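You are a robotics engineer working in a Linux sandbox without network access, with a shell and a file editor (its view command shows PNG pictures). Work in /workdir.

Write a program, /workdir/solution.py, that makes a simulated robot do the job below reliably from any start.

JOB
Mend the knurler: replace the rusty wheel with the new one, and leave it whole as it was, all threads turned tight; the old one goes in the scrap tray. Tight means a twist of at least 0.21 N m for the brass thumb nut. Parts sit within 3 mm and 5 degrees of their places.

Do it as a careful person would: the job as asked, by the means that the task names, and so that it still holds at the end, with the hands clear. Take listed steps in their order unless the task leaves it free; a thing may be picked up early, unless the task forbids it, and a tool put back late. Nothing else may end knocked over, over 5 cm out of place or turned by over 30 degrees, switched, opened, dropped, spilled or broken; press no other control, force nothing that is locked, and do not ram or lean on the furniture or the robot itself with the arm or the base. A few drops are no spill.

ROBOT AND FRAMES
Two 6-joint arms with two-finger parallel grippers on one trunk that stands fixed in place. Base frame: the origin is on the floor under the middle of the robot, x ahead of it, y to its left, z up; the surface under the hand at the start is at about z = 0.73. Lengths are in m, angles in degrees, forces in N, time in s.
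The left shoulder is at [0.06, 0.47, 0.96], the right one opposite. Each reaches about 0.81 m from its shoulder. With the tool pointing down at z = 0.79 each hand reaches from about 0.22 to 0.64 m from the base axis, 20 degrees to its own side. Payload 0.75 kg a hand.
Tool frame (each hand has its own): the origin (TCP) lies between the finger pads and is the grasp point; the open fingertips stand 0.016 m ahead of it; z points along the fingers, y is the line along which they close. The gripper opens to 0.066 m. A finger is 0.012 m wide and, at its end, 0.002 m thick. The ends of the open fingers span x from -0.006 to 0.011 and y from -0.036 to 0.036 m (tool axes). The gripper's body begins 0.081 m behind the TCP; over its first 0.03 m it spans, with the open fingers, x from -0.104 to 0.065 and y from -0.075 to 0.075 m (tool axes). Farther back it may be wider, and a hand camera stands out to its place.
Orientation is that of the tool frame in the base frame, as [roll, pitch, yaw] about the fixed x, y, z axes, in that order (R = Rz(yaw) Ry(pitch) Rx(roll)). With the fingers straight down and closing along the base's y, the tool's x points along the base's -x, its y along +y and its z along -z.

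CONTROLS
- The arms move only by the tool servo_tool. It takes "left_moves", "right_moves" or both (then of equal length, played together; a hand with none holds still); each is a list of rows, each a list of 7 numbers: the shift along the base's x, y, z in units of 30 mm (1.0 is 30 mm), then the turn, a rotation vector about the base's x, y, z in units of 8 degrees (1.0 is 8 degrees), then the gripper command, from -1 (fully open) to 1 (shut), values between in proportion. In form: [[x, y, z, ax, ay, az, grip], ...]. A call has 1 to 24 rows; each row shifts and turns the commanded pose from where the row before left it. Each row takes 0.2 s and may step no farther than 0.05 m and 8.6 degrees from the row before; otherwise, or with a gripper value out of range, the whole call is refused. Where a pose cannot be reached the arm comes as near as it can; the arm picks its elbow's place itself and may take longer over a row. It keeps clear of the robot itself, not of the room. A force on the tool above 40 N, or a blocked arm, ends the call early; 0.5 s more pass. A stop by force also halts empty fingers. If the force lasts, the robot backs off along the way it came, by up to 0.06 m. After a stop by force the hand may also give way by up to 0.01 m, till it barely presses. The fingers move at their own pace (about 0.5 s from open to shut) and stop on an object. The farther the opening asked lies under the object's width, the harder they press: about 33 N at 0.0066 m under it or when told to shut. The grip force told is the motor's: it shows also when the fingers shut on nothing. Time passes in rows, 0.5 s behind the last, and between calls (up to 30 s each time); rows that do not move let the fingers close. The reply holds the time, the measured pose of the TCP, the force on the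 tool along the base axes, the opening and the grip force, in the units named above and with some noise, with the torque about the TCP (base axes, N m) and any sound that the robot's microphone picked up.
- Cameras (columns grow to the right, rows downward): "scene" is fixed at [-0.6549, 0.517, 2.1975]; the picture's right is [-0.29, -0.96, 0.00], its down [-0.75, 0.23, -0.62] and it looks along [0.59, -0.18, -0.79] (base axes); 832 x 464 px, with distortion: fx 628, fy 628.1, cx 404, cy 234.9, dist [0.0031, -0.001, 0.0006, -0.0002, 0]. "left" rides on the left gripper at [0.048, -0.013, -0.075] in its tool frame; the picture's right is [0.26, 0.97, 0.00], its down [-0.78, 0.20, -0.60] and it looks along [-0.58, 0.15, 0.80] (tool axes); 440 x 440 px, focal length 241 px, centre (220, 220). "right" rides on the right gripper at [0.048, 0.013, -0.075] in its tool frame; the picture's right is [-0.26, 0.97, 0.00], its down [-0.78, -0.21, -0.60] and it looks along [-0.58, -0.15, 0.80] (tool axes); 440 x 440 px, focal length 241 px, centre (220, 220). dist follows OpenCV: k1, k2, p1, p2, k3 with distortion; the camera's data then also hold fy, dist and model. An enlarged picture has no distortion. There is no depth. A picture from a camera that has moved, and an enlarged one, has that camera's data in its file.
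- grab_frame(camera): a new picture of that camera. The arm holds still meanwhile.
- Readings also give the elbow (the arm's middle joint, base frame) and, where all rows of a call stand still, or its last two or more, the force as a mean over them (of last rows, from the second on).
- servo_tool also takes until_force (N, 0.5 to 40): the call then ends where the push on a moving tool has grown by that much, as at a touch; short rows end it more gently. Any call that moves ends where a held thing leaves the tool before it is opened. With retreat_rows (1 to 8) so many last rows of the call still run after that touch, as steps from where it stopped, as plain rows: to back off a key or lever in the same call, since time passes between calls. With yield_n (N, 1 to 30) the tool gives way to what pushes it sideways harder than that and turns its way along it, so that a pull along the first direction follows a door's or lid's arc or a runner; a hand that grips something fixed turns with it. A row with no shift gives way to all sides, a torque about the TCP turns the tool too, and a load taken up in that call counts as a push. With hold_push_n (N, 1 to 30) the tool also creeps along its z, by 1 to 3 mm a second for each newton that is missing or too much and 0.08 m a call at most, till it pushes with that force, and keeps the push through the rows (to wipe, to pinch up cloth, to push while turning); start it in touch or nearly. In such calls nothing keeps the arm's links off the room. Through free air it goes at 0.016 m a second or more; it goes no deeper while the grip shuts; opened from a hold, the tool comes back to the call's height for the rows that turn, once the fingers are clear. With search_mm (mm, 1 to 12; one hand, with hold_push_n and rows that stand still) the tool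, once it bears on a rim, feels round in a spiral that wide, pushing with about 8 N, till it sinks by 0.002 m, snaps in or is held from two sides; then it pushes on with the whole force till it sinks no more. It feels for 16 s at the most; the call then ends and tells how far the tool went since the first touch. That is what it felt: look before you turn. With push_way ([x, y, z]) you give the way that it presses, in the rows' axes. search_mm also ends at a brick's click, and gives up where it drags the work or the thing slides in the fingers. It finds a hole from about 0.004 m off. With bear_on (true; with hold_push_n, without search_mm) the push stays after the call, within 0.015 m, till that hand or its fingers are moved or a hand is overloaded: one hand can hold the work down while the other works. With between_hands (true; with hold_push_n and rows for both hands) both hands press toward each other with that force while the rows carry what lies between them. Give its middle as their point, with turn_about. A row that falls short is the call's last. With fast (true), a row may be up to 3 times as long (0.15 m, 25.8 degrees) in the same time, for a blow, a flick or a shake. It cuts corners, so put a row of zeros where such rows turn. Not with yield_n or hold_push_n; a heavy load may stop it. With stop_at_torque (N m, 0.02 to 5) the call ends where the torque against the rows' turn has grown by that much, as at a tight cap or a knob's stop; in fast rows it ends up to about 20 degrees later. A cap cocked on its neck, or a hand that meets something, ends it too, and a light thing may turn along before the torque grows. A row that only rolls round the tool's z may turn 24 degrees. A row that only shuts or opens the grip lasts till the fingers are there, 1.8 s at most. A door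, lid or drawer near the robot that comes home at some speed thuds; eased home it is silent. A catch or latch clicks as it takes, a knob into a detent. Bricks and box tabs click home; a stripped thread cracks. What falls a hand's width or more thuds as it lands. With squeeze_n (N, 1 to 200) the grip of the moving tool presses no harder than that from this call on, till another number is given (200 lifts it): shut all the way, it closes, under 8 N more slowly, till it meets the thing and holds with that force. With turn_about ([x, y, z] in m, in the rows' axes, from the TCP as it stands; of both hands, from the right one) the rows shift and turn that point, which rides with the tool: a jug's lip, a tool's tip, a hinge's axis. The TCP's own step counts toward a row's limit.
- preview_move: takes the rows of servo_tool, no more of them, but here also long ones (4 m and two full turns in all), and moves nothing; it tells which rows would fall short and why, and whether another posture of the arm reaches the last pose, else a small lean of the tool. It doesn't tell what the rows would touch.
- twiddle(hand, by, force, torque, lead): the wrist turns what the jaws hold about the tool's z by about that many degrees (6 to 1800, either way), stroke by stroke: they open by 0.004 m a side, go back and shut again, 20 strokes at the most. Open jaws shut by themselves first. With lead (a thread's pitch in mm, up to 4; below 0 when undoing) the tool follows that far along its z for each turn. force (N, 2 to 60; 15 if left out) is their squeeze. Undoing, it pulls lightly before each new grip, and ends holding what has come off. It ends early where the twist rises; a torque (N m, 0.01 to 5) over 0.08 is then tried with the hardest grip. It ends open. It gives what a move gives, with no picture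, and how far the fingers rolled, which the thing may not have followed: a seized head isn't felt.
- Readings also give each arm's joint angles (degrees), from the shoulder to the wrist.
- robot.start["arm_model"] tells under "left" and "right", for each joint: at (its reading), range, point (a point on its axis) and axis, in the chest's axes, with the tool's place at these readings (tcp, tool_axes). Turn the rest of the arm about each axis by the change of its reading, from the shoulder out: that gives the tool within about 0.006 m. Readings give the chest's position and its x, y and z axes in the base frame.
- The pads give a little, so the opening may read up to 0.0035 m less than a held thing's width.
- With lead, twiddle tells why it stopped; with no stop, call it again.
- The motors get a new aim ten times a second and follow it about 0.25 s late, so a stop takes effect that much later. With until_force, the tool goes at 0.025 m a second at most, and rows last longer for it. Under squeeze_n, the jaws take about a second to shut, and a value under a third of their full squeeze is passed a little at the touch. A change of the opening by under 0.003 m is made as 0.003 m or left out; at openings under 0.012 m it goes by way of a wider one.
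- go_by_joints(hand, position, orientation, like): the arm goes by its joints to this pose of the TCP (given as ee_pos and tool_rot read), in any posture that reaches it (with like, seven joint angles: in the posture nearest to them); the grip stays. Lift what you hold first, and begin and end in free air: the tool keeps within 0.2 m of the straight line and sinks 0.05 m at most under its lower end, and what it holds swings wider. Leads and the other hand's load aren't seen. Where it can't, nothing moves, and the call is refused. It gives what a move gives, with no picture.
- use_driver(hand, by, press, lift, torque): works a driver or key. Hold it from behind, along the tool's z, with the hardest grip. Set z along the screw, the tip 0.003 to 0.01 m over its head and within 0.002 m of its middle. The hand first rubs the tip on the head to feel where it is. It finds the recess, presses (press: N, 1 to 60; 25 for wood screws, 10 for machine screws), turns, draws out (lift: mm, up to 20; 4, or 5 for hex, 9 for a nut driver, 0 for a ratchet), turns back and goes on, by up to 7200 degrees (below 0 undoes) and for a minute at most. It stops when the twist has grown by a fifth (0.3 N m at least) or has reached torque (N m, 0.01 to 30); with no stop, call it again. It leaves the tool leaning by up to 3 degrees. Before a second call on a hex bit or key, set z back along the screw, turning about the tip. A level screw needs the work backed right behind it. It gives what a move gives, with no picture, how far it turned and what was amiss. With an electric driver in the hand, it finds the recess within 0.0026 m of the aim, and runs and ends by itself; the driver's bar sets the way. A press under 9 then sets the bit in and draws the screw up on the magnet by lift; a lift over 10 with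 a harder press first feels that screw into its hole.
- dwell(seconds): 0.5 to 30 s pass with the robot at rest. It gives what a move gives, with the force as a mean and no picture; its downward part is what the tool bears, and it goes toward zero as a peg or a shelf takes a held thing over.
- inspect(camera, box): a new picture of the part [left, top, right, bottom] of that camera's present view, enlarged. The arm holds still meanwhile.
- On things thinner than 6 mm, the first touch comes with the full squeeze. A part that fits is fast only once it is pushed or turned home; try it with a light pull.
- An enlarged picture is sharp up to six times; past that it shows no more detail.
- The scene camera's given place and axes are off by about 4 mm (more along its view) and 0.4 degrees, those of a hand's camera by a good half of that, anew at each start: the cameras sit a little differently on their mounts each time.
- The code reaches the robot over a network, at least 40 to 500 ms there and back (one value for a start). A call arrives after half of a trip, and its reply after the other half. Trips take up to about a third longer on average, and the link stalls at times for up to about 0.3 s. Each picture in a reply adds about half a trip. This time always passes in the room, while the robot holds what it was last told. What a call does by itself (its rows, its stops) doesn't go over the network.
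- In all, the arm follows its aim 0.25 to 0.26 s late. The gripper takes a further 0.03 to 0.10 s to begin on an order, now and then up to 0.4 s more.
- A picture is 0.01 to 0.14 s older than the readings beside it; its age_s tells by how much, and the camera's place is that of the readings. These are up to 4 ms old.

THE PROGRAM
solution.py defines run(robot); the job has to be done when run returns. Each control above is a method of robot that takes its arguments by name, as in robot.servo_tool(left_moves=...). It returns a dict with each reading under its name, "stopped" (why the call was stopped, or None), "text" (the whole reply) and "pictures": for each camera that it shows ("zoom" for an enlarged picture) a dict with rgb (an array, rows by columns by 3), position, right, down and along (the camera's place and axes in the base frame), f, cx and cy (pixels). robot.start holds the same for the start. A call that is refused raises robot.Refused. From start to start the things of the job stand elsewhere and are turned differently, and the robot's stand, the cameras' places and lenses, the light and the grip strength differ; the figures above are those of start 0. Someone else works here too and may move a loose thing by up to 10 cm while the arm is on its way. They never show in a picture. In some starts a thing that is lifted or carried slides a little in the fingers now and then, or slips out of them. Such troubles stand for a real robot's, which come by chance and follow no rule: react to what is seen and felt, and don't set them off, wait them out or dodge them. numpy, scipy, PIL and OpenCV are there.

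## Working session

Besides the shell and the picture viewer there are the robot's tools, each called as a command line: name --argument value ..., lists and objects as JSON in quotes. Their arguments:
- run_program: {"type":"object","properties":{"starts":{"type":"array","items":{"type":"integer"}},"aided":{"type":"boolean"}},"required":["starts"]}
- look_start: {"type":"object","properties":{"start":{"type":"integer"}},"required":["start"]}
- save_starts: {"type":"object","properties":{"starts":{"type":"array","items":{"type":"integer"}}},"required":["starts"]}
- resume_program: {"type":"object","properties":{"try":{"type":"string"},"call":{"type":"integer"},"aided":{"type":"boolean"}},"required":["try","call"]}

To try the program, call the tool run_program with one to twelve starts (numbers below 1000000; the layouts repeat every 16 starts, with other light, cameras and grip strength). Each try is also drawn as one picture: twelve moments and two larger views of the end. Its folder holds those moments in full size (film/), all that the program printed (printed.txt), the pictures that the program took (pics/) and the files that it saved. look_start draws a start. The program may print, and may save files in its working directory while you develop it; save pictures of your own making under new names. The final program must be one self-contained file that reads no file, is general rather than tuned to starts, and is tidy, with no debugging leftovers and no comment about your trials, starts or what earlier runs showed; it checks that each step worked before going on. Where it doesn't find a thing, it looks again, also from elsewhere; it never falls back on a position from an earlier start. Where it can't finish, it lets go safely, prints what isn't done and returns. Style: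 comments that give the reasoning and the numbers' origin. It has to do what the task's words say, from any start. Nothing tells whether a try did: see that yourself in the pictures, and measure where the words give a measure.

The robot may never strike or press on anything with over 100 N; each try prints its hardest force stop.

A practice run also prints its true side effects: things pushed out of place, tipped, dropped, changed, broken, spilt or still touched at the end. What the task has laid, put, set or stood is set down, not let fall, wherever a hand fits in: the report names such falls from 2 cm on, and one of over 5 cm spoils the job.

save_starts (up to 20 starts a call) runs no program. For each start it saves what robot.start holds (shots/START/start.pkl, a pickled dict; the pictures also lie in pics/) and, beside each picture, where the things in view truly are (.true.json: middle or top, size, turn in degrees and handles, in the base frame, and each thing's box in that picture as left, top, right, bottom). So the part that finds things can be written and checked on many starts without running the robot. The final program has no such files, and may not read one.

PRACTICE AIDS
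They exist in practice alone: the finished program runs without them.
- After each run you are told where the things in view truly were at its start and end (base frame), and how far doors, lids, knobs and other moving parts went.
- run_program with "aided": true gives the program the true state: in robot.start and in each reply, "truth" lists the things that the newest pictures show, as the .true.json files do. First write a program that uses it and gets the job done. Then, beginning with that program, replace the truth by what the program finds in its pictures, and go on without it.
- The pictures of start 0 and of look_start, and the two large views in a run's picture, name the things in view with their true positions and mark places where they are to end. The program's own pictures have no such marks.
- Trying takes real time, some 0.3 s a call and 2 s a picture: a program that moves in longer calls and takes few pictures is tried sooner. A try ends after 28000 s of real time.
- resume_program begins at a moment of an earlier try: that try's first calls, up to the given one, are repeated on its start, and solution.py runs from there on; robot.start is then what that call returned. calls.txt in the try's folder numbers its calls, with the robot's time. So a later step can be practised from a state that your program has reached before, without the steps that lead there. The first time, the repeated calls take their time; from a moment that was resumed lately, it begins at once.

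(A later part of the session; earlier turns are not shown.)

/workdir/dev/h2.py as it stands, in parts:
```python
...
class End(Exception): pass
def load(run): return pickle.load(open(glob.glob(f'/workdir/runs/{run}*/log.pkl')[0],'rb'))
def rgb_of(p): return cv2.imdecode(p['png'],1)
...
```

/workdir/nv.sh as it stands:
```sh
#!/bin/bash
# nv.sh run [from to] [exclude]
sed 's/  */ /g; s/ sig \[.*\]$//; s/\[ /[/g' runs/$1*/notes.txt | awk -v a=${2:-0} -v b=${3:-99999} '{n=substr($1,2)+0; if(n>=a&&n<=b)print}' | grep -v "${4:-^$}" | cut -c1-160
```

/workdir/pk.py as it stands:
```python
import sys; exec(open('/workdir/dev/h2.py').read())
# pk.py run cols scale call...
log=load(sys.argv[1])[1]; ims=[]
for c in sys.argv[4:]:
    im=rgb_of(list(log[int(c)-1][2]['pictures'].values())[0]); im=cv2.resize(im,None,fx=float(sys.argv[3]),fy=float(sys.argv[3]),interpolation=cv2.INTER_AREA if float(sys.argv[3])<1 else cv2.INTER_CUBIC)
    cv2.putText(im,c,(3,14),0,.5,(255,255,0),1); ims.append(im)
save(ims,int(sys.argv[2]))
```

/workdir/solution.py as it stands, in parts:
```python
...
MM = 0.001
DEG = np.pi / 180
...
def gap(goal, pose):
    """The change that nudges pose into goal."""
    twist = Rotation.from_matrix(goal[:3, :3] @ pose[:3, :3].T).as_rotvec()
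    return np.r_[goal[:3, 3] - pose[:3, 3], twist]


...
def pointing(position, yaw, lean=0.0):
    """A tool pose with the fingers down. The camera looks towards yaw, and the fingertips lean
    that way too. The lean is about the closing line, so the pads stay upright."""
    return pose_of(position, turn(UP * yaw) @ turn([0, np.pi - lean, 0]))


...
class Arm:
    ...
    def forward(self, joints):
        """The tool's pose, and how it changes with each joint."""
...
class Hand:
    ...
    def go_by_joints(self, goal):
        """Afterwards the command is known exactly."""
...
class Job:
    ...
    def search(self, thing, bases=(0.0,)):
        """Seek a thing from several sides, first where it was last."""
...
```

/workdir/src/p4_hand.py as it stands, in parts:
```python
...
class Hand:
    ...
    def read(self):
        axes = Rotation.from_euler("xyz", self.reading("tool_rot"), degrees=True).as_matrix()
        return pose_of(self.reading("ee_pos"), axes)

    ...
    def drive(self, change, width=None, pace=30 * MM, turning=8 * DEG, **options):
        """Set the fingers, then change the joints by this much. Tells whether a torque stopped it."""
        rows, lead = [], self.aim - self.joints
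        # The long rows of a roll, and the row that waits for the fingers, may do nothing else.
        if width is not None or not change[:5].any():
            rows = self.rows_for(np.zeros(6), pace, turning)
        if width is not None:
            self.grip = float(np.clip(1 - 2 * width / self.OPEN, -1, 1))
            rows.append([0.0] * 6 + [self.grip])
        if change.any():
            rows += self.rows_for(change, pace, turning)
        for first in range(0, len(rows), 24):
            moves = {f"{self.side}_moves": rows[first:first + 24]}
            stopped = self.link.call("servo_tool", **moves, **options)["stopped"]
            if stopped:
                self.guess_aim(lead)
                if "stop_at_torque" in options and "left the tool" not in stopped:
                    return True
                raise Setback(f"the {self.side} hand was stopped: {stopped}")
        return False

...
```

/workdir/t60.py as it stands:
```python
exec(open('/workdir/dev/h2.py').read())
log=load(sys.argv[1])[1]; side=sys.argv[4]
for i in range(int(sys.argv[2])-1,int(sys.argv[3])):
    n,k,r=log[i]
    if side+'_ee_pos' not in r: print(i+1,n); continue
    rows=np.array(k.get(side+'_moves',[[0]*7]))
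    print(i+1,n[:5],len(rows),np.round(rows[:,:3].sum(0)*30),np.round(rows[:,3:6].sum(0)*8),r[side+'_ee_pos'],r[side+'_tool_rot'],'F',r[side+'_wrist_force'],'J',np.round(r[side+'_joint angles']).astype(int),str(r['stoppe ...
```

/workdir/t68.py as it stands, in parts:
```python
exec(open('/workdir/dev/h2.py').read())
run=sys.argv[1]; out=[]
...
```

```bash
cd /workdir; python3 t60.py 038 140 150 left | cut -c1-200; python3 pk.py 038 4 0.75 137 139 142 239 242 334 337 352 354 | tail -1
```

```text
140 servo 10 [-107.   -2. -197.] [ 4. 40. -1.] [0.1833, 0.1319, 0.8505] [177.5, 36.4, -4.1] F [-0.2, -2.1, 2.4] J [  54   26    0  104   30   76 -143] None 
141 servo 4 [ -5.   1. -50.] [0. 1. 0.] [0.1836, 0.1298, 0.8495] [176.8, 36.3, -4.2] F [0.1, -0.7, 1.7] J [  54   26    0  104   30   75 -144] None 
142 inspect
143 servo 4 [ -7.  16. -92.] [1. 0. 0.] [0.1834, 0.1299, 0.8493] [176.8, 36.4, -4.2] F [0.2, 0.4, 2.7] J [  54   26    0  104   30   75 -144] None 
144 servo 13 [-17.  34. -93.] [ 3. -1. -1.] [0.1834, 0.13, 0.8492] [176.8, 36.4, -4.2] F [-1.0, -0.2, 1.8] J [  54   26    0  104   30   75 -144] None 
145 servo 11 [-13.  39. -69.] [ 1. -3. -2.] [0.1833, 0.13, 0.8491] [176.9, 36.4, -4.2] F [-0.7, 0.9, 1.6] J [  54   26    0  104   30   75 -144] None 
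146 servo 5 [ 30. -13. -17.] [ -5. -10.  -2.] [0.2096, 0.1185, 0.831] [172.0, 26.8, -9.0] F [-1.8, 1.6, 1.7] J [  54   26    0  104   27   66 -148] None 
147 servo 1 [ 2. -3. -2.] [ 0. -1.  7.] [0.2122, 0.1151, 0.8223] [172.7, 25.6, -2.8] F [3.8, -5.5, -2.2] J [  54   26    0  106   28   62 -143] None 
148 servo 2 [ 4. -7.  3.] [-1. -1. -0.] [0.2148, 0.1119, 0.8252] [172.3, 25.4, -2.5] F [-1.4, 2.5, -2.7] J [  54   26    0  105   28   62 -143] None 
149 servo 2 [0. 0. 0.] [0. 0. 0.] [0.215, 0.1118, 0.8253] [172.3, 25.3, -2.6] F [-1.0, 0.9, -1.9] J [  54   26    0  105   28   62 -143] None 
150 servo 2 [ 11. -26.  23.] [-3.  0.  1.] [0.2275, 0.0855, 0.8513] [168.5, 24.9, -3.8] F [-2.8, 4.8, 1.9] J [  54   26    0   99   29   65 -142] None 
```

View /workdir/pics/m.png

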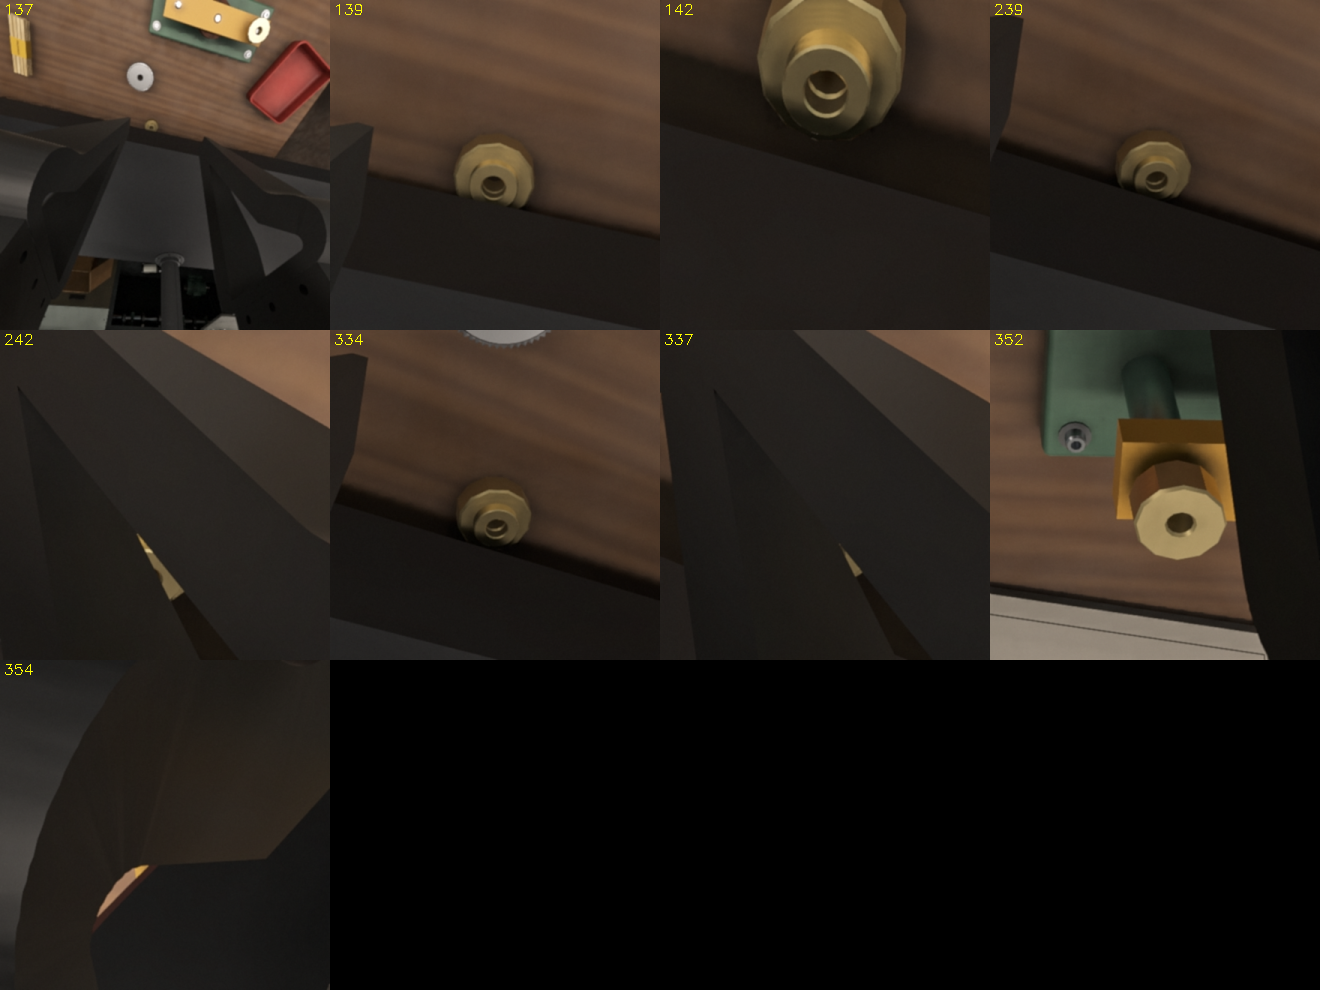

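```bash
cd /workdir; python3 - <<'EOF'
exec(open('/workdir/dev/h2.py').read())
log=load('038')[1]
for c in (140,143,146):
    r=log[c-1][2]; print(c,list(r.keys())); print(r['text'][:900]); print()
import collections
cnt=collections.Counter()
for run in sorted(glob.glob('runs/03[568]*')):
    log=pickle.load(open(run+'/log.pkl','rb'))[1]
    for i,(m,k,r) in enumerate(log):
        if m=='servo_tool' and 'text' in r:
            for line in r['text'].split('\n'):
                if not re.match(r'^(left|right)_|^clock|^chest',line):
                    cnt[re.sub(r'[-\d.]+','#',line)[:170]]+=1
for k,v in cnt.most_common(30): print(v,k)
EOF
```

```text
140 ['stopped', 'text', 'clock', 'left_ee_pos', 'left_tool_rot', 'left_wrist_force', 'left_torque', 'left_width', 'left_grasp_force', 'left_joint angles', 'left_elbow', 'right_ee_pos', 'right_tool_rot', 'right_wrist_force', 'right_torque', 'right_width', 'right_grasp_force', 'right_joint angles', 'right_elbow', "left joints allow a turn about the tool's z of", 'chest position', 'chest axes', 'pictures']
clock: 166.4
left_ee_pos: [0.1833, 0.1319, 0.8505]
left_tool_rot: [177.5, 36.4, -4.1]
left_wrist_force: [-0.2, -2.1, 2.4]
left_torque: [0.16, 0.0, -0.04]
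left_width: 0.0428
left_grasp_force: 0.0
left_joint angles: [54.4, 26.1, 0.0, 103.8, 30.0, 75.5, -143.2]
left_elbow: [0.1679, 0.319, 1.2031]
right_ee_pos: [0.2697, -0.3935, 1.0069]
right_tool_rot: [179.1, 1.1, -178.4]
right_wrist_force: [2.7, 1.1, 0.5]
right_torque: [-0.03, -0.02, -0.03]
right_width: 0.0661
right_grasp_force: 0.1
right_joint angles: [19.6, -25.9, 0.0, 125.3, 0.5, 79.2, 17.8]
right_elbow: [-0.0128, -0.4961, 1.256]
left joints allow a turn about the tool's z of: [30.0, -310.0]
chest position: [-0.0001, 0.0001, 0.9599]
chest axes: [[1.0, 0.0, 0.0], [0.0, 1.0, 0.0], [0.0, 0.0, 1.0]]

143 ['stopped', 'text', 'clock', 'left_ee_pos', 'left_tool_rot', 'left_wrist_force', 'left_torque', 'left_width', 'left_grasp_force', 'left_joint angles', 'left_elbow', 'left hand out of reach, approached as far as the arm can', 'right_ee_pos', 'right_tool_rot', 'right_wrist_force', 'right_torque', 'right_width', 'right_grasp_force', 'right_joint angles', 'right_elbow', "left joints allow a turn about the tool's z of", 'chest position', 'chest axes', 'pictures']
clock: 169.0
left_ee_pos: [0.1834, 0.1299, 0.8493]
left_tool_rot: [176.8, 36.4, -4.2]
left_wrist_force: [0.2, 0.4, 2.7]
left_torque: [0.08, 0.03, -0.01]
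left_width: 0.0428
left_grasp_force: 0.0
left_joint angles: [54.4, 26.2, 0.0, 103.8, 30.5, 74.9, -143.5]
left_elbow: [0.1679, 0.319, 1.2031]
left hand out of reach, approached as far as the arm can: row 1 (row 1: the arm would meet the robot's body; short by 0.023 m and 0.0 degrees)
right_ee_pos: [0.2696, -0.3936, 1.0067]
right_tool_rot: [179.1, 1.1, -178.4]
right_wrist_force: [3.3, 1.3, 1.2]
right_torque: [-0.07, -0.05, -0.04]
right_width: 0.0661
right_grasp_force: 0.1
right_joint angles: [19.6, -25.9, 0.0, 125.4, 0.5, 79.2, 17.8]
right_elbow: [-0.0128, -0.4961, 1.256]
left joints allow a turn about the tool's z of: [30.0, -320.0]
chest position: [-0.0001, 0.0001, 0.9599]
chest axes: [[1.0, 0.0, 0.0], [0.0, 1.0, 0.0], [0.0, 0.0, 1.0]]

146 ['stopped', 'text', 'clock', 'left_ee_pos', 'left_tool_rot', 'left_wrist_force', 'left_torque', 'left_width', 'left_grasp_force', 'left_joint angles', 'left_elbow', 'right_ee_pos', 'right_tool_rot', 'right_wrist_force', 'right_torque', 'right_width', 'right_grasp_force', 'right_joint angles', 'right_elbow', "left joints allow a turn about the tool's z of", 'chest position', 'chest axes', 'pictures']
clock: 172.2
left_ee_pos: [0.2096, 0.1185, 0.831]
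left_tool_rot: [172.0, 26.8, -9.0]
left_wrist_force: [-1.8, 1.6, 1.7]
left_torque: [0.04, 0.07, 0.08]
left_width: 0.0428
left_grasp_force: 0.1
left_joint angles: [54.4, 26.5, 0.0, 103.9, 27.1, 65.8, -147.5]
left_elbow: [0.1689, 0.318, 1.2021]
right_ee_pos: [0.2695, -0.3935, 1.0066]
right_tool_rot: [179.1, 1.1, -178.4]
right_wrist_force: [1.1, 1.9, -0.2]
right_torque: [-0.01, -0.01, -0.03]
right_width: 0.0661
right_grasp_force: 0.2
right_joint angles: [19.6, -25.9, 0.0, 125.4, 0.5, 79.2, 17.8]
right_elbow: [-0.0128, -0.4961, 1.256]
left joints allow a turn about the tool's z of: [20.0, -320.0]
chest position: [-0.0001, 0.0001, 0.9599]
chest axes: [[1.0, 0.0, 0.0], [0.0, 1.0, 0.0], [0.0, 0.0, 1.0]]

3783 left joints allow a turn about the tool's z of: [#, #]
2597 right joints allow a turn about the tool's z of: [#, #]
410 stops so far: #, the hardest at # N
52 stopped in row # (left hand): the torque grew by the amount asked; the commanded pose is now the measured one
40 stopped in row # (right hand): the torque grew by the amount asked; the commanded pose is now the measured one
9 stopped in row # (left hand): the held thing left the tool; the commanded pose is now the measured one
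4 left hand out of reach, approached as far as the arm can: row # (row #: the arm would meet the robot's body; short by # m and # degrees)
3 the left tool went since the first touch: [#, #, #]
2 stopped in row # (left hand): it sank and bears again, or is held from two sides; the commanded pose is now the measured one
2 stopped in row # (right hand): the held thing left the tool; the commanded pose is now the measured one
2 the right tool went since the first touch: [#, #, #]
2 stopped in row # (right hand): it sank and bears again, or is held from two sides; the commanded pose is now the measured one
2 stopped in row # (left hand): the force on the tool passed its limit at # N (the readings are from after the stop); the commanded pose is now the measured one
1 left hand out of reach, approached as far as the arm can: row # (row #: the arm is stretched; short by # m and # degrees)
```

```bash
cd /workdir; python3 - <<'EOF'
exec(open('/workdir/dev/h2.py').read())
for run in sorted(glob.glob('runs/0[23]*')):
    try: log=pickle.load(open(run+'/log.pkl','rb'))[1]
    except Exception: continue
    if run[5:8]<'028': continue
    for i,(m,k,r) in enumerate(log):
        for key in r:
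            if 'out of reach' in key: print(run[5:],i+1,m,len(list(k.values())[0]),r[key][:110], r[key.split()[0]+'_ee_pos'])
EOF
cat src/p[1-7]_*.py > solution.py; cat >> solution.py <<'EOF'

def note(*a): pass
import re
def run(robot):
    job=Job(robot); hand=job.hands[0]
    for h in job.hands: h.go_by_joints(h.home)
    first=True
    for y in (0.135,):
      for z in (0.745,0.78,0.85):
        for yaw in (0,-45,-90,-135,180):
            out=[]
            for lean in (-60,-40,-20,0,10,20,30,40,60):
                if z>0.75 and lean not in (0,20): continue
                goal=pointing([0.40,y,z],yaw*DEG,lean*DEG)
                g=gap(goal,hand.arm.forward(hand.aim)[0])
                rows=[[*(g/np.repeat([30*MM,8*DEG],3)),-1]]+[[-1/3*1.1,0,0,0,0,0,-1]]*23
                try: t=robot.preview_move(left_moves=[list(map(float,r)) for r in rows])['text']
                except robot.Refused as e: t=str(e)
                if first: print(t[:700]); first=False
                m=re.search(r"row (\d+): the arm would meet[^;]*; short by ([\d.]+)",t)
                out.append((lean,None if not m else round(400-11*(int(m[1])-1)+1000*float(m[2]))) if m else (lean,t[:0] or ('ok' if 'short' not in t else re.findall(r"row \d+: [^;]*",t)[:1])))
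            print(z,yaw,out)
EOF
```

```text
038_start232 141 servo_tool 4 row 3 (row 3: the arm would meet the robot's body; short by 0.024 m and 1.0 degrees) [0.1836, 0.1298, 0.8495]
038_start232 143 servo_tool 4 row 1 (row 1: the arm would meet the robot's body; short by 0.023 m and 0.0 degrees) [0.1834, 0.1299, 0.8493]
038_start232 144 servo_tool 13 row 1 (row 1: the arm would meet the robot's body; short by 0.007 m and 0.0 degrees) [0.1834, 0.13, 0.8492]
038_start232 145 servo_tool 11 row 1 (row 1: the arm would meet the robot's body; short by 0.007 m and 0.0 degrees) [0.1833, 0.13, 0.8491]
038_start232 356 servo_tool 5 row 4 (row 4: the arm is stretched; short by 0.008 m and 0.0 degrees) [0.2995, -0.067, 0.9241]
```

run_program --starts '[232]'

```text
start 232: the program ran to its end; ended at 9 s after 67 calls; force stops 0; side effects: none; picture: runs/039_start232/film.png
truly, at the start (base frame, m): new wheel middle [0.267, 0.181, 0.741], turned -38.0 degrees; yellow bridge middle [0.377, 0.085, 0.786], turned -90.0 degrees; brass thumb nut middle [0.377, 0.143, 0.799], turned -90.0 degrees; brass thumb nut middle [0.377, 0.027, 0.799], turned -90.0 degrees; rusty wheel middle [0.377, 0.085, 0.769], turned -90.0 degrees; scrap tray top [0.32, -0.098, 0.734], turned 71.0 degrees; black lids middle [0.387, 0.39, 0.738], turned -90.0 degrees; scrap tray middle [0.32, -0.098, 0.745], turned -109.0 degrees; leaflet middle [0.618, 0.122, 0.863], turned -100.0 degrees; stirrers middle [0.262, 0.39, 0.738], turned -6.0 degrees; sample box right back ear middle [0.458, 0.48, 0.731], turned to 0.0 degrees (shut 90.0, open 0.0); sample box right side middle [0.358, 0.48, 0.731], turned to 0.0 degrees (shut 90.0, open 0.0); sample box right lid wing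 middle [0.557, 0.49, 0.731], turned to 0.0 degrees (shut 90.0, open 0.0); sample box right front ear middle [0.256, 0.48, 0.731], turned to -0.0 degrees (shut 90.0, open 0.0); sample box back wall middle [0.459, 0.6, 0.731], turned to -0.0 degrees (shut 90.0, open 0.0); sample box middle [0.358, 0.6, 0.731], turned -90.0 degrees
truly, at the end (base frame, m): new wheel middle [0.267, 0.181, 0.741], turned -38.0 degrees; yellow bridge middle [0.377, 0.085, 0.786], turned -90.0 degrees; brass thumb nut middle [0.377, 0.143, 0.799], turned -90.0 degrees; brass thumb nut middle [0.377, 0.027, 0.799], turned -90.0 degrees; rusty wheel middle [0.377, 0.085, 0.769], turned -90.0 degrees; scrap tray top [0.32, -0.098, 0.734], turned 71.0 degrees; stirrers middle [0.262, 0.39, 0.738], turned -6.0 degrees; sample box right front ear middle [0.256, 0.48, 0.731], turned to -0.0 degrees (shut 90.0, open 0.0); black lids middle [0.387, 0.39, 0.738], turned -90.0 degrees; sample box right side middle [0.358, 0.48, 0.731], turned to 0.0 degrees (shut 90.0, open 0.0); blue plug middle [0.405, -0.394, 0.737], turned 180.0 degrees; red plug middle [0.445, -0.358, 0.737], turned 180.0 degrees; sample box front wall middle [0.258, 0.6, 0.731], turned to -0.0 degrees (shut 90.0, open 0.0); sample box wall top middle [0.231, 0.6, 0.731], turned to -0.0 degrees (shut 90.0, open 0.0); sample box right back ear middle [0.458, 0.48, 0.731], turned to 0.0 degrees (shut 90.0, open 0.0); black plug middle [0.485, -0.394, 0.737], turned 180.0 degrees
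truly, parts that move: sample box right back ear turns from 90 (shut) to 0 (open) degrees: 0 at the start, 0 to 0 on the way, 0 at the end; sample box right side turns from 90 (shut) to 0 (open) degrees: 0 at the start, 0 to 0 on the way, 0 at the end; sample box right lid wing turns from 90 (shut) to 0 (open) degrees: 0 at the start, 0 to 0 on the way, 0 at the end; sample box right front ear turns from 90 (shut) to 0 (open) degrees: -0 at the start, -0 to -0 on the way, -0 at the end; sample box back wall turns from 90 (shut) to 0 (open) degrees: -0 at the start, -0 to -0 on the way, -0 at the end; sample box front wall turns from 90 (shut) to 0 (open) degrees: -0 at the start, -0 to -0 on the way, -0 at the end; sample box wall top turns from 90 (shut) to 0 (open) degrees: -0 at the start, -0 to -0 on the way, -0 at the end; sample box inner wall turns from 90 (shut) to 0 (open) degrees: 0 at the start, 0 to 0 on the way, 0 at the end
left hand would fall short: row 1, 2, 3, 4, 5, 6, 7, 23, 24 (row 1: joint 2 at its end (1 is at the shoulder); short by 0.039 m and 6.0 degrees; no clear posture reaches the last pose from here; it does with the tool turned by [0.0, 30.0, 0.0] degrees about the base axes)
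0.745 0 [(-60, ['row 1: joint 2 at its end (1 is at the shoulder)']), (-40, 177), (-20, 207), (0, 243), (10, 257), (20, 268), (30, 276), (40, 307), (60, 373)]
0.745 -45 [(-60, ['row 1: joint 2 at its end (1 is at the shoulder)']), (-40, ['row 1: joint 2 at its end (1 is at the shoulder)']), (-20, 227), (0, 242), (10, 253), (20, 265), (30, ["row 3: the arm can't take that pose from this posture"]), (40, ["row 1: the arm can't take that pose from this posture"]), (60, ["row 1: the arm can't take that pose from this posture"])]
0.745 -90 [(-60, ['row 1: joint 2 at its end (1 is at the shoulder)']), (-40, 254), (-20, 254), (0, 254), (10, 254), (20, 254), (30, 254), (40, 254), (60, ['row 14: joint 6 at its end (1 is at the shoulder)'])]
0.745 -135 [(-60, 326), (-40, 306), (-20, 295), (0, 243), (10, 235), (20, 225), (30, 220), (40, 214), (60, 206)]
0.745 180 [(-60, ['row 1: joint 4 at its end (1 is at the shoulder)']), (-40, ['row 1: joint 6 at its end (1 is at the shoulder)']), (-20, 326), (0, 217), (10, 199), (20, 187), (30, 181), (40, 177), (60, ['row 1: joint 2 at its end (1 is at the shoulder)'])]
0.78 0 [(0, 206), (20, 266)]
0.78 -45 [(0, 241), (20, 252)]
0.78 -90 [(0, 238), (20, 239)]
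0.78 -135 [(0, 239), (20, 225)]
0.78 180 [(0, 205), (20, 187)]
0.85 0 [(0, 189), (20, 183)]
0.85 -45 [(0, 210), (20, 206)]
0.85 -90 [(0, 214), (20, 214)]
0.85 -135 [(0, 206), (20, 209)]
0.85 180 [(0, 181), (20, 186)]
```

```bash
cd /workdir; python3 - <<'EOF'
exec(open('/workdir/dev/h2.py').read())
for run in sorted(glob.glob('runs/0[23]*')):
    if run[5:8]<'028': continue
    try: log=pickle.load(open(run+'/log.pkl','rb'))[1]
    except Exception: continue
    for i,(m,k,r) in enumerate(log):
        s=r.get('stopped')
        if s and not any(w in s for w in ('torque grew','left the tool','sank and')): print(run[5:],i+1,m,{a:b for a,b in k.items() if 'moves' not in a and m=='servo_tool'},s[:110])
EOF
for r in 036_start226 036_start231 036_start234 036_start250; do echo $r; ./nv.sh $r | grep -B5 SETBACK | grep -v "check a thumb nut [A-Za-z]* 0\.[0-2]"; done
```

```text
035_start213 150 go_by_joints {} stopped (right hand): the force on the tool passed its limit at 40 N (the readings are from after the stop); t
035_start218 149 servo_tool {} stopped in row 2 (left hand): the force on the tool passed its limit at 40 N (the readings are from after the 
035_start218 358 servo_tool {} stopped in row 2 (left hand): the force on the tool passed its limit at 40 N (the readings are from after the 
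036_start226
[71] stroke 0.0286 160
[72] regrip [-0.16 0.03 2.02 -0.39 0.61 4.21]
[74] stroke 0.0283 159.8
[77] regrip [0.64 -0.17 0.13 -0.31 0.33 0.52]
[79] stroke 0.029 165.1
[80] SETBACK the left hand was stopped: stopped in row 6 (left hand): the held thing left the tool; the commanded pose is now the measured one
--
[88] fix left False True 0.7176 256 err [0.55 -2.24 1.58 -3.32 3.6 -1.86]
[92] regrip [-0.14 -0.03 -0.63 -0. 0.05 1.35]
[94] stroke 0.0253 164
[95] pull 12.74 0.5418 [-0.4, 0.4, -4.2] 0.0253
[100] regrip [0.06 0.87 -0.88 -0.04 0.35 -0.47]
[101] SETBACK the fingers missed a thumb nut
036_start231
[145] sink [0.58 0.85 0.77 0.03 -0.04 0.09]
[150] fix right False True 0.5983 171 err [-8.15 3.99 0.62 -2.1 1.61 0.4 ]
[151] check the new wheel Wheel 0.9404 99 [0.01 0.36 0.98 -0.03 0.19 0. ]
[151] leg the bridge right 6.495 lean 0 True take -118.9 put [0. 0. 51.] -88.66
[154] check the bridge Bridge 0 0 [-0. 0. 0. 0. 0. -0.]
[154] SETBACK the bridge no longer lies as it did
--
[283] peck [1.07 1.74 -0.23 0.78 -0.97 0.13] [0.2, 0.8, 6.4]
[289] lined T [0.15 0.49 2.27 0.37 -0.37 0.03]
[290] peck [2.57 1.57 -0.13 0.58 -0.97 0.13] [1.1, 1.4, 9.6]
[291] started [2.53 2.64 6.77 1.39 -0.56 -159.35] [-3.4, -2.4, 2.1]
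[292] pull 12.31 0.2763 [1.8, 0.9, -4.5] 0.0283
[292] SETBACK a thumb nut did not catch its thread
036_start234
[289] fix left False True 0.5374 226 err [-5.34 0.15 -3.18 -0.2 -4.43 -5.56]
[290] check a thumb nut Nut 0.7207 57 [0.05 -0. -1.78 0.1 0.05 0. ]
[290] leg a thumb nut left 6.641 lean 9 True take -30 put [58. 0. 61.] -90
[293] check a thumb nut Nut 0.9208 72 [1.22 1.07 -3.79 -0.13 0.03 0.01]
[298] grip a thumb nut left 0.0285 [-0.52 0. -2.46 0. 0.1 0. ] 33
[299] SETBACK the left hand was stopped: stopped in row 5 (left hand): the held thing left the tool; the commanded pose is now the measured one
--
[332] peck [-1.11 -0.67 0.95 0.18 -0.47 -0.38] [6.5, -8.9, 7.3]
[333] started [-0.2 -1.22 7.56 0.49 -10.02 -59.16] [-1.2, -4.9, -0.4]
[334] pull 14.38 0.04869 [-2.0, -2.6, -17.1] 0.0285
[338] fix left False True 0.7368 341 err [-6.35 -1.19 -1.32 -0.5 -4.84 -6.07]
[345] regrip [-0.56 0. -4.06 -0.15 0.48 0.05]
[347] SETBACK the left hand was stopped: stopped in row 7 (left hand): the held thing left the tool; the commanded pose is now the measured one
036_start250
[163] check the rusty wheel RustyWheel 0.4998 64 [4.21 -3.55 4.26 -0.18 -0.06 0.04]
[168] grip the rusty wheel right 0.0462 [-0.96 0. -0.48 0. -0.06 0. ] 32.8
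[169] lifted 0.0462 [1.4 4.04 9.02 1.8 -0.06 0.39] [0.4, 0.4, -6.6]
[172] check the scrap tray Tray 0.7222 97 [4.94 -1.05 1.32 0.1 0.2 -0.29]
[173] held the rusty wheel 0.4102 50 [-0.08 -0.06 1.93 -0.03 -2.45 0. ]
[173] SETBACK the place for the rusty wheel is out of reach
```

```bash
cd /workdir; ./nv.sh 036_start234 300 420 "check a thumb nut [A-Za-z]* 0\.[0-2]\|^.[0-9]*. press" | cut -c1-130; python3 t60.py 036_start234 338 348 left | cut -c1-170
```

```text
[304] fix left True True 0.7825 448 err [-4.62 1.51 -2.1 0.79 -4.49 -5.35]
[305] check a thumb nut Nut 0.9227 72 [3.65 0.43 -32.52 -0.11 -1.49 -1.4 ]
[305] leg a thumb nut left 6.458 lean 9 True take -15 put [58. 0. 61.] -90
[308] check a thumb nut Nut 0.7044 56 [-2.65 -0.33 -0.89 -0.04 -0.2 -0.12]
[312] grip a thumb nut left 0.0289 [0.5 -0. -1.49 0. -0.49 0. ] 33.1
[313] lifted 0.0289 [-0.91 -0.63 -0.2 0.81 0.52 0.29] [1.0, -1.0, -4.0]
[315] fix left False True 0.712 200 err [-7.51 -1.21 -2.47 -0.21 -5.37 -5.11]
[316] held a thumb nut 0.8102 58 [-1.12 0.05 1.71 0.02 0.95 -0. ]
[318] fix left False True 0.7776 199 err [-7.17 -0.46 -2.72 -0.43 -5.45 -5.4 ]
[318] close [0.36 0.66 -0.24 -0.21 -0.08 -0.3 ]
[322] lined T [-0.48 -0.07 4.24 0.42 0.04 0.17]
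[323] peck [-0.9 -1.59 1.15 0.12 -0.16 0.17] [3.6, -3.1, 12.7]
[331] lined T [-1.24 -0.92 1.74 0.3 -0.06 0.37]
[332] peck [-1.11 -0.67 0.95 0.18 -0.47 -0.38] [6.5, -8.9, 7.3]
[333] started [-0.2 -1.22 7.56 0.49 -10.02 -59.16] [-1.2, -4.9, -0.4]
[334] pull 14.38 0.04869 [-2.0, -2.6, -17.1] 0.0285
[338] fix left False True 0.7368 341 err [-6.35 -1.19 -1.32 -0.5 -4.84 -6.07]
[345] regrip [-0.56 0. -4.06 -0.15 0.48 0.05]
[347] SETBACK the left hand was stopped: stopped in row 7 (left hand): the held thing left the tool; the commanded pose is now the
[353] fix left True True 0.8363 440 err [-5.83 -2.99 1.68 -0.75 -3.32 -6.01]
[354] check a thumb nut Nut 0.9228 72 [0.24 0.3 -0.98 -0.06 0.1 0. ]
[356] fix left False True 0.5406 224 err [-6.98 -0.57 -1.55 -0.58 -4.36 -5.8 ]
[359] regrip [1.13 0.71 1.2 -0.21 0.33 1.83]
[361] stroke 0.0289 62.42
[362] pull 14.4 0.7568 [4.9, -4.7, -3.1] 0.0289
[362] leg a thumb nut left 0.1637 lean 2.624 True take None put [42.06 -124.35 0. ] -60
[366] held a thumb nut 0.7967 52 [0.13 -0. -0.27 0. -1.06 -0. ]
[368] down a thumb nut [3.18 0.9 1.24 -0.42 -0.42 -0.33]
[371] leg a thumb nut left 7.382 lean 9 True take -60 put [58. 0. 61.] -75
[373] check a thumb nut Nut 0.8514 67 [1.22 0.36 -0.97 0.06 -0. 0. ]
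[377] grip a thumb nut left 0.0285 [0.73 0. 1.3 0. 0.08 0. ] 33.4
[378] lifted 0.0285 [0.09 -0.62 2.35 -0.24 0.08 0.51] [-0.1, 0.5, -3.4]
[380] fix left False True 0.7553 229 err [-6.84 -1.12 -1.68 -0.62 -4.75 -5.71]
[381] held a thumb nut 0.6912 51 [0.65 -0.1 -0.99 -0.02 -2.31 0. ]
[384] fix left False True 0.7805 165 err [-8.03 0.21 -2.85 -0.98 -5.2 -5.82]
[384] close [-1.02 1.18 -1.17 -0.38 -0.43 -0.12]
[385] fix left False True 0.7193 163 err [-8.09 0.29 -2.83 -1.05 -5.26 -5.86]
[385] close [-0.03 0.04 0.01 -0.08 -0.05 -0.05]
[388] lined T [0.12 0.16 3.82 -0.59 -1.11 -0.17]
[389] peck [-1.12 0.22 -0.78 -0.19 -0.28 -0.21] [-9.5, 8.7, 7.5]
[390] started [0.74 -0.77 6.5 1.39 -6.81 -58.77] [1.4, -3.9, 7.4]
[391] pull 14.41 -0.07636 [-3.0, 1.9, -11.2] 0.0285
[395] fix left False True 0.6119 259 err [-7.27 -0.55 -1.3 -0.84 -5.25 -5.93]
[400] regrip [0.76 -0.53 -0.79 -0.14 -0.15 -0.2 ]
[402] stroke False 4.467 0.0285 -54.78
[403] regrip [0.86 -0.83 -0.7 -0.68 0.58 5.46]
[405] stroke False 4.133 0.0285 -59.89
[406] regrip [0.26 -0.83 -1.32 -0.69 0.67 5.36]
[408] stroke False 3.8 0.0285 -59.81
[411] regrip [0.36 0.07 -0.34 -0.33 0.03 0.28]
[413] stroke False 3.467 0.0289 -55.19
[414] regrip [0.66 -0.43 -0.05 -0.72 0.78 5.55]
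[416] stroke False 3.133 0.0289 -59.84
[419] regrip [0.26 0.57 0.53 0.26 0.27 0.03]
338 inspect
339 servo 2 [ 22. -27. -10.] [ 1. -0.  1.] [0.4796, 0.0377, 0.8535] [-176.9, 5.1, 140.1] F [-8.5, 8.8, -0.8] J [45 57  0 36  3 81  5] None 
340 servo 2 [ -2.   0. -34.] [ 1.  0. -0.] [0.481, 0.0366, 0.8245] [-177.3, 5.2, 140.1] F [1.4, -1.4, 1.4] J [45 59  0 38  2 77  5] None 
341 servo 5 [ 4. -1. 10.] [-4.  6. 55.] [0.4821, 0.0353, 0.8247] [-173.9, 1.0, -164.8] F [4.1, -3.5, 0.5] J [45 59  0 38  2 77 60] None 
342 servo 2 [ -4.   3. -14.] [1. 2. 4.] [0.4783, 0.0369, 0.8169] [-174.6, -0.2, -160.8] F [1.0, -0.9, 1.9] J [45 60  0 39  3 77 64] None 
343 servo 3 [ 6. -5. 23.] [-2. -2.  1.] [0.4805, 0.0344, 0.822] [-173.9, 0.2, -159.8] F [10.4, -9.6, -2.0] J [45 59  0 38  2 76 65] None 
344 servo 2 [ -3.   4. -10.] [ 1.  1. -0.] [0.4766, 0.0388, 0.8167] [-175.1, -0.2, -160.0] F [3.6, -3.4, -1.2] J [45 59  0 40  2 77 65] None 
345 servo 2 [ 5. -4. 14.] [-1. -2. -0.] [0.4802, 0.0365, 0.8244] [-174.1, 0.5, -160.2] F [4.6, -5.5, -1.9] J [45 59  0 39  2 76 65] None 
346 servo 2 [ -2.   2. -10.] [1. 1. 0.] [0.4804, 0.0378, 0.8248] [-174.2, 0.5, -160.2] F [8.0, -8.3, 3.2] J [45 58  0 40  2 76 64] None 
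347 servo 7 [-0. -0.  0.] [   8.  -14. -119.] [0.4816, 0.0344, 0.8307] [176.2, 5.2, 80.3] F [-0.2, 0.0, 0.3] J [ 45  59   0  38   2  77 -55] stopped in row 7 (left hand):
348 servo 2 [0. 0. 0.] [0. 0. 0.] [0.4829, 0.0345, 0.8323] [176.0, 5.4, 80.3] F [-1.5, 1.0, 0.0] J [ 45  58   0  38   2  77 -55] None 
```

```bash
cd /workdir; ./nv.sh 036_start226 60 125 "check a thumb nut [A-Za-z]* 0\.[0-2]\|^.[0-9]*. press" | cut -c1-130; python3 t60.py 036_start226 76 102 left | cut -c1-170;  ./nv.sh 036_start250 158 200 "check a thumb nut [A-Za-z]* 0\.[0-2]\|^.[0-9]*. press" | cut -c1-130
```

```text
[61] stroke 0.0288 165.2
[62] regrip [-0.56 0.23 -0.12 -0.35 0.65 4.71]
[64] stroke 0.0281 159.8
[66] regrip [0.64 0.03 0.4 -0.54 0.46 1.82]
[68] stroke 0.029 163.4
[69] regrip [-0.46 -0.07 1.21 -0.39 0.61 4.11]
[71] stroke 0.0286 160
[72] regrip [-0.16 0.03 2.02 -0.39 0.61 4.21]
[74] stroke 0.0283 159.8
[77] regrip [0.64 -0.17 0.13 -0.31 0.33 0.52]
[79] stroke 0.029 165.1
[80] SETBACK the left hand was stopped: stopped in row 6 (left hand): the held thing left the tool; the commanded pose is now the 
[85] fix left True True 0.5973 372 err [1.85 -5.13 1.49 -2.94 4.23 -3.51]
[86] check a thumb nut Nut 0.9228 72 [0.98 -0.57 -0.41 0.02 0.02 0. ]
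[88] fix left False True 0.7176 256 err [0.55 -2.24 1.58 -3.32 3.6 -1.86]
[92] regrip [-0.14 -0.03 -0.63 -0. 0.05 1.35]
[94] stroke 0.0253 164
[95] pull 12.74 0.5418 [-0.4, 0.4, -4.2] 0.0253
[100] regrip [0.06 0.87 -0.88 -0.04 0.35 -0.47]
[101] SETBACK the fingers missed a thumb nut
[106] fix left True True 0.5879 384 err [2.18 -5.14 1.73 -2.94 4.25 -3.57]
[108] check a thumb nut UpturnedNut 0.8674 68 [2.31 2.66 0.31 0.21 -0.02 0. ]
[108] leg a thumb nut left 0.9569 lean 0 True take 60 put [-179.67 -116.17 0. ] -45
[111] check a thumb nut UpturnedNut 0.8687 68 [2.06 -3.45 0.49 0.24 0.13 0.04]
[115] grip a thumb nut left 0.0287 [-0.06 0. 0.13 0. -0.62 0. ] 32.3
[116] lifted 0.0287 [1.91 -0.81 1.87 -0.01 -0.42 -0.04] [-0.6, 0.7, -4.3]
[119] held a thumb nut 0.7494 51 [-0.47 0.23 0.31 -0.12 -0.62 -0. ]
[121] down a thumb nut [-2.8 1.09 1.49 -0.05 0.31 -0.74]
[124] leg the bridge left 6.835 lean 0 True take -89.22 put [-49.82 -127.94 0. ] -59.22
76 servo 2 [ 2. -3. 12.] [-1. -1.  3.] [0.4271, 0.0941, 0.814] [-174.4, -1.4, -26.3] F [1.1, -1.3, -2.2] J [  48   44    0   69   -6   67 -156] None 
77 servo 1 [ 1. -1.  3.] [-1. -0.  1.] [0.4274, 0.0927, 0.817] [-174.9, -1.8, -25.1] F [0.0, 0.7, -3.9] J [  48   44    0   69   -6   67 -155] None 
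78 servo 2 [-2.  3. -9.] [ 1.  1. -0.] [0.428, 0.0921, 0.8173] [-175.0, -2.1, -24.8] F [0.3, -0.7, -0.4] J [  48   44    0   69   -6   67 -155] None 
79 servo 16 [0. 0. 0.] [-29. -14. 318.] [0.428, 0.0924, 0.8182] [-174.9, 1.7, -64.8] F [1.6, -2.6, 0.2] J [ 48  44   0  69  -6  67 165] None 
80 servo 6 [ 2. -2. 21.] [-1. -1. -0.] [0.4281, 0.0937, 0.8289] [-174.8, 2.1, -64.2] F [1.8, -1.1, 0.9] J [ 48  43   0  68  -6  69 166] stopped in row 6 (left hand):  
81 servo 2 [0. 0. 0.] [0. 0. 0.] [0.4282, 0.0937, 0.8288] [-174.7, 2.1, -64.2] F [1.2, -1.7, 0.4] J [ 48  43   0  68  -6  69 166] None 
82 servo 1 [ 2. -2. 28.] [-1. -1. -0.] [0.4278, 0.0944, 0.8452] [-174.9, 2.6, -64.0] F [-1.0, -0.6, -2.9] J [ 48  42   0  67  -6  72 166] None 
83 go_by 1 [0 0 0] [0 0 0] [0.4249, 0.0979, 0.8455] [-175.2, 3.9, -63.8] F [-4.5, 5.3, -0.2] J [ 48  42   0  67  -6  73 166] None 
84 servo 15 [-56.  -4. 201.] [   5.    5. -114.] [0.372, 0.0909, 1.0339] [176.3, 3.4, -177.7] F [-0.5, 0.9, -2.8] J [52 29  0 54 -5 98 54] None 
85 grab_frame
86 inspect
87 servo 9 [  60.  -47. -197.] [  4.   2. -44.] [0.424, 0.0465, 0.8477] [174.9, 0.8, 137.7] F [-7.9, 8.1, -0.2] J [51 49  0 54 -5 78 10] None 
88 inspect
89 servo 2 [ 3. 46.  9.] [-0.  0. -2.] [0.4307, 0.0915, 0.8479] [175.1, 0.2, 135.8] F [7.5, -8.0, -1.9] J [48 42  0 66 -5 72  5] None 
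90 servo 2 [ -7.  -0. -41.] [ 1.  1. -0.] [0.4282, 0.0916, 0.8221] [175.2, 0.5, 135.2] F [1.9, -1.4, 2.5] J [48 44  0 69 -5 67  5] None 
91 servo 10 [ 3. -1.  8.] [  13.    5. -164.] [0.4275, 0.0914, 0.8215] [-175.6, -1.6, -29.0] F [2.6, -2.0, -1.2] J [  48   44    0   69   -5   67 -159] None 
92 servo 2 [ -3.   3. -13.] [1. 1. 4.] [0.4274, 0.0922, 0.8172] [-175.4, -1.8, -25.5] F [2.4, -0.6, 2.2] J [  48   44    0   69   -5   67 -156] None 
93 servo 2 [ 2. -3.  8.] [-1. -1. -0.] [0.4274, 0.0924, 0.8169] [-175.4, -1.8, -25.5] F [0.9, 1.9, -0.2] J [  48   44    0   69   -5   67 -156] None 
94 servo 16 [0. 0. 0.] [-26. -12. 319.] [0.4267, 0.089, 0.8189] [-175.3, 1.2, -65.9] F [3.1, -3.8, 0.3] J [ 48  44   0  69  -5  67 164] None 
95 servo 6 [ 2. -2. 21.] [-1. -1. -0.] [0.4243, 0.0928, 0.8258] [-175.4, 2.3, -65.3] F [-0.4, 0.4, -4.2] J [ 48  43   0  69  -5  69 164] None 
96 servo 17 [-2.  2. -9.] [  27.   13. -323.] [0.4247, 0.0923, 0.8266] [-175.2, -1.0, -29.2] F [-1.2, 1.0, -1.2] J [  48   43    0   69   -5   69 -159] None 
97 servo 3 [ -0.   2. -17.] [ 0. -0.  4.] [0.4277, 0.0905, 0.8211] [-175.4, -2.3, -25.9] F [1.8, -1.3, 2.0] J [  48   44    0   69   -6   67 -156] None 
98 servo 1 [-0.  1. -4.] [0. 0. 1.] [0.427, 0.0934, 0.8149] [-174.7, -1.8, -24.4] F [-1.4, 2.0, 0.8] J [  48   44    0   69   -6   67 -154] None 
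99 servo 3 [ 3. -4. 17.] [-2. -1.  0.] [0.427, 0.0941, 0.8157] [-174.6, -1.8, -23.9] F [2.5, -2.0, -3.5] J [  48   44    0   69   -6   67 -154] None 
100 servo 1 [-1. -1. -7.] [ 0.  0. -0.] [0.4272, 0.0913, 0.8183] [-175.3, -2.2, -23.7] F [-4.2, 4.6, -0.3] J [  48   44    0   69   -6   67 -154] None 
101 servo 2 [0. 0. 0.] [ 0. -0.  0.] [0.4277, 0.0907, 0.8182] [-175.4, -2.4, -23.9] F [-0.4, 0.3, -0.7] J [  48   44    0   69   -6   67 -154] None 
102 servo 2 [0. 0. 0.] [0. 0. 0.] [0.4273, 0.0912, 0.8184] [-175.3, -2.2, -23.9] F [-3.0, 2.3, -0.9] J [  48   44    0   69   -6   67 -154] None 
[158] leg the rusty wheel right 4.439 lean 6 True take 60 put [147.18 37.7 3.03] 75
[163] check the rusty wheel RustyWheel 0.4998 64 [4.21 -3.55 4.26 -0.18 -0.06 0.04]
[168] grip the rusty wheel right 0.0462 [-0.96 0. -0.48 0. -0.06 0. ] 32.8
[169] lifted 0.0462 [1.4 4.04 9.02 1.8 -0.06 0.39] [0.4, 0.4, -6.6]
[172] check the scrap tray Tray 0.7222 97 [4.94 -1.05 1.32 0.1 0.2 -0.29]
[173] held the rusty wheel 0.4102 50 [-0.08 -0.06 1.93 -0.03 -2.45 0. ]
[173] SETBACK the place for the rusty wheel is out of reach
[173] leg the rusty wheel right 5.045 lean 3.491 False take None put [141.35 -163.13 0. ] 60
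[176] held the rusty wheel 0.5699 59 [0.54 0.39 -0.77 -0.08 0.67 0.01]
[178] down the rusty wheel [1.16 0.37 2.81 0.31 -0.57 -0.16]
[181] leg the rusty wheel right 4.99 lean 9 True take 60 put [148.25 42.63 4.35] 75
[183] check the rusty wheel RustyWheel 0.5555 71 [0.28 1. 3.74 0.06 -0.38 0.04]
[188] grip the rusty wheel right 0.0462 [1.1 -0. -0.52 0. 0.18 0. ] 33.4
[189] lifted 0.0462 [1.93 2.76 5.42 0.92 -0.37 0.29] [-0.4, 0.8, -6.1]
[191] check the scrap tray Tray 0.6735 92 [0.27 -0.48 0.03 0.05 0.1 -0.03]
[192] held the rusty wheel 0.4118 50 [-0.2 -0.14 1.55 -0.09 -2.08 0.01]
[194] down the rusty wheel [3.27 4.51 2.65 0.96 -0.67 0.34]
[197] leg the new wheel left 1.56 lean 0 True take -60 put [-0. 0. 28.] -45
```

```bash
cd /workdir; python3 - <<'EOF'
import glob,re,numpy as np,collections
z=[];who=[]
for f in sorted(glob.glob('runs/03[2-6]*/notes.txt')):
    for l in open(f):
        m=re.match(r'\[(\d+)\] regrip \[(.*)\]',l)
        if m: v=list(map(float,m[2].split())); z.append(v[:3]); who.append((f[5:17],m[1]))
z=np.array(z); print(len(z), np.histogram(z[:,2],[-9,-4,-3,-2.3,-1,0,1,2.3,3,4,9]))
print([(who[i],z[i,2]) for i in np.where(abs(z[:,2])>2.6)[0]])
print(np.histogram(np.hypot(z[:,0],z[:,1]),[0,1,1.5,2,3,9]))
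EOF
```

```text
Traceback (most recent call last):
  File "<stdin>", line 6, in <module>
ValueError: could not convert string to float: '-2.57]'
```

```bash
cd /workdir; python3 - <<'EOF'
import glob,re,numpy as np,collections
z=[];who=[]
for f in sorted(glob.glob('runs/03[2-6]*/notes.txt')):
    for l in open(f):
        m=re.match(r'\[(\d+)\] regrip \[([^\]]*)\]',l)
        if m: v=list(map(float,m[2].split())); z.append(v[:3]); who.append((f[5:17],m[1]))
z=np.array(z); print(len(z), np.histogram(z[:,2],[-9,-4,-3,-2.3,-1,0,1,2.3,3,4,9]))
print([(*who[i],float(z[i,2])) for i in np.where(abs(z[:,2])>2.6)[0]])
print(np.histogram(np.hypot(z[:,0],z[:,1]),[0,1,1.5,2,3,9]))
EOF
```

```text
988 (array([ 37,  12,  22, 243, 206, 208, 223,  21,   8,   6]), array([-9. , -4. , -3. , -2.3, -1. ,  0. ,  1. ,  2.3,  3. ,  4. ,  9. ]))
[('032_start81/', '25', -7.0), ('032_start81/', '39', 2.94), ('032_start81/', '62', -3.44), ('032_start81/', '76', 3.11), ('032_start81/', '285', -6.0), ('032_start81/', '349', -7.29), ('032_start82/', '23', -3.87), ('032_start82/', '39', 4.28), ('032_start82/', '62', -3.95), ('032_start82/', '79', 3.9), ('032_start82/', '211', -7.18), ('032_start82/', '269', -6.83), ('032_start83/', '25', -2.71), ('032_start83/', '44', 3.25), ('032_start83/', '62', -4.03), ('032_start83/', '231', -5.38), ('032_start83/', '238', -2.7), ('032_start83/', '252', 4.43), ('032_start83/', '293', -4.99), ('032_start84/', '63', -6.82), ('032_start84/', '273', -5.15), ('032_start84/', '288', -2.7), ('032_start84/', '299', 3.76), ('032_start84/', '369', -5.12), ('032_start85/', '52', -5.34), ('032_start85/', '64', 3.69), ('032_start85/', '251', -4.71), ('032_start85/', '267', -3.06), ('032_start85/', '338', -5.75), ('032_start85/', '350', -2.89), ('032_start85/', '355', -3.2),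 ('032_start86/', '24', -4.61), ('032_start86/', '35', 2.82), ('032_start86/', '61', -2.61), ('032_start87/', '26', -3.64), ('032_start87/', '43', 3.11), ('032_start87/', '61', -6.11), ('032_start87/', '74', 2.62), ('032_start87/', '211', -9.69), ('032_start87/', '234', 7.02), ('032_start87/', '267', -8.42), ('032_start88/', '25', -3.36), ('032_start88/', '63', -5.92), ('032_start88/', '81', 2.74), ('032_start88/', '213', -5.78), ('032_start88/', '275', -9.24), ('032_start90/', '31', -3.18), ('032_start90/', '111', -2.64), ('032_start90/', '264', -7.6), ('032_start90/', '274', -4.03), ('032_start90/', '283', -4.29), ('032_start90/', '287', 3.11), ('032_start90/', '325', -6.68), ('032_start90/', '329', 2.8), ('032_start90/', '340', 3.57), ('032_start90/', '345', -2.65), ('032_start90/', '359', -4.11), ('032_start90/', '374', -3.18), ('032_start92/', '23', -4.14), ('032_start92/', '217', -4.07), ('032_start92/', '227', -3.0), ('032_start92/', '277', -4.23), ('032_start92/', '284', -3.16), ('032_start94/', '28', -4.33), ('032_start94/', '38', 2.8), ('032_start94/', '42', 4.01), ('032_start94/', '66', -4.35), ('032_start94/', '76', 2.68), ('032_start94/', '274', -7.81), ('032_start94/', '295', 8.6), ('032_start94/', '330', -6.24), ('032_start94/', '345', -2.78), ('032_start96/', '41', 2.92), ('032_start96/', '225', -3.07), ('032_start96/', '270', -3.31), ('032_start96/', '281', -2.84), ('033_start86/', '24', -4.61), ('033_start86/', '35', 2.82), ('033_start86/', '61', -2.61), ('034_start86/', '24', -4.61), ('034_start86/', '35', 2.82), ('034_start86/', '61', -2.61), ('034_start86/', '235', -5.23), ('034_start86/', '249', -2.67), ('034_start86/', '255', 6.59), ('034_start86/', '340', -6.47), ('034_start86/', '351', -2.71), ('036_start231', '32', -4.36), ('036_start234', '345',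 -4.06)]
(array([604, 287,  45,  40,  12]), array([0. , 1. , 1.5, 2. , 3. , 9. ]))
```

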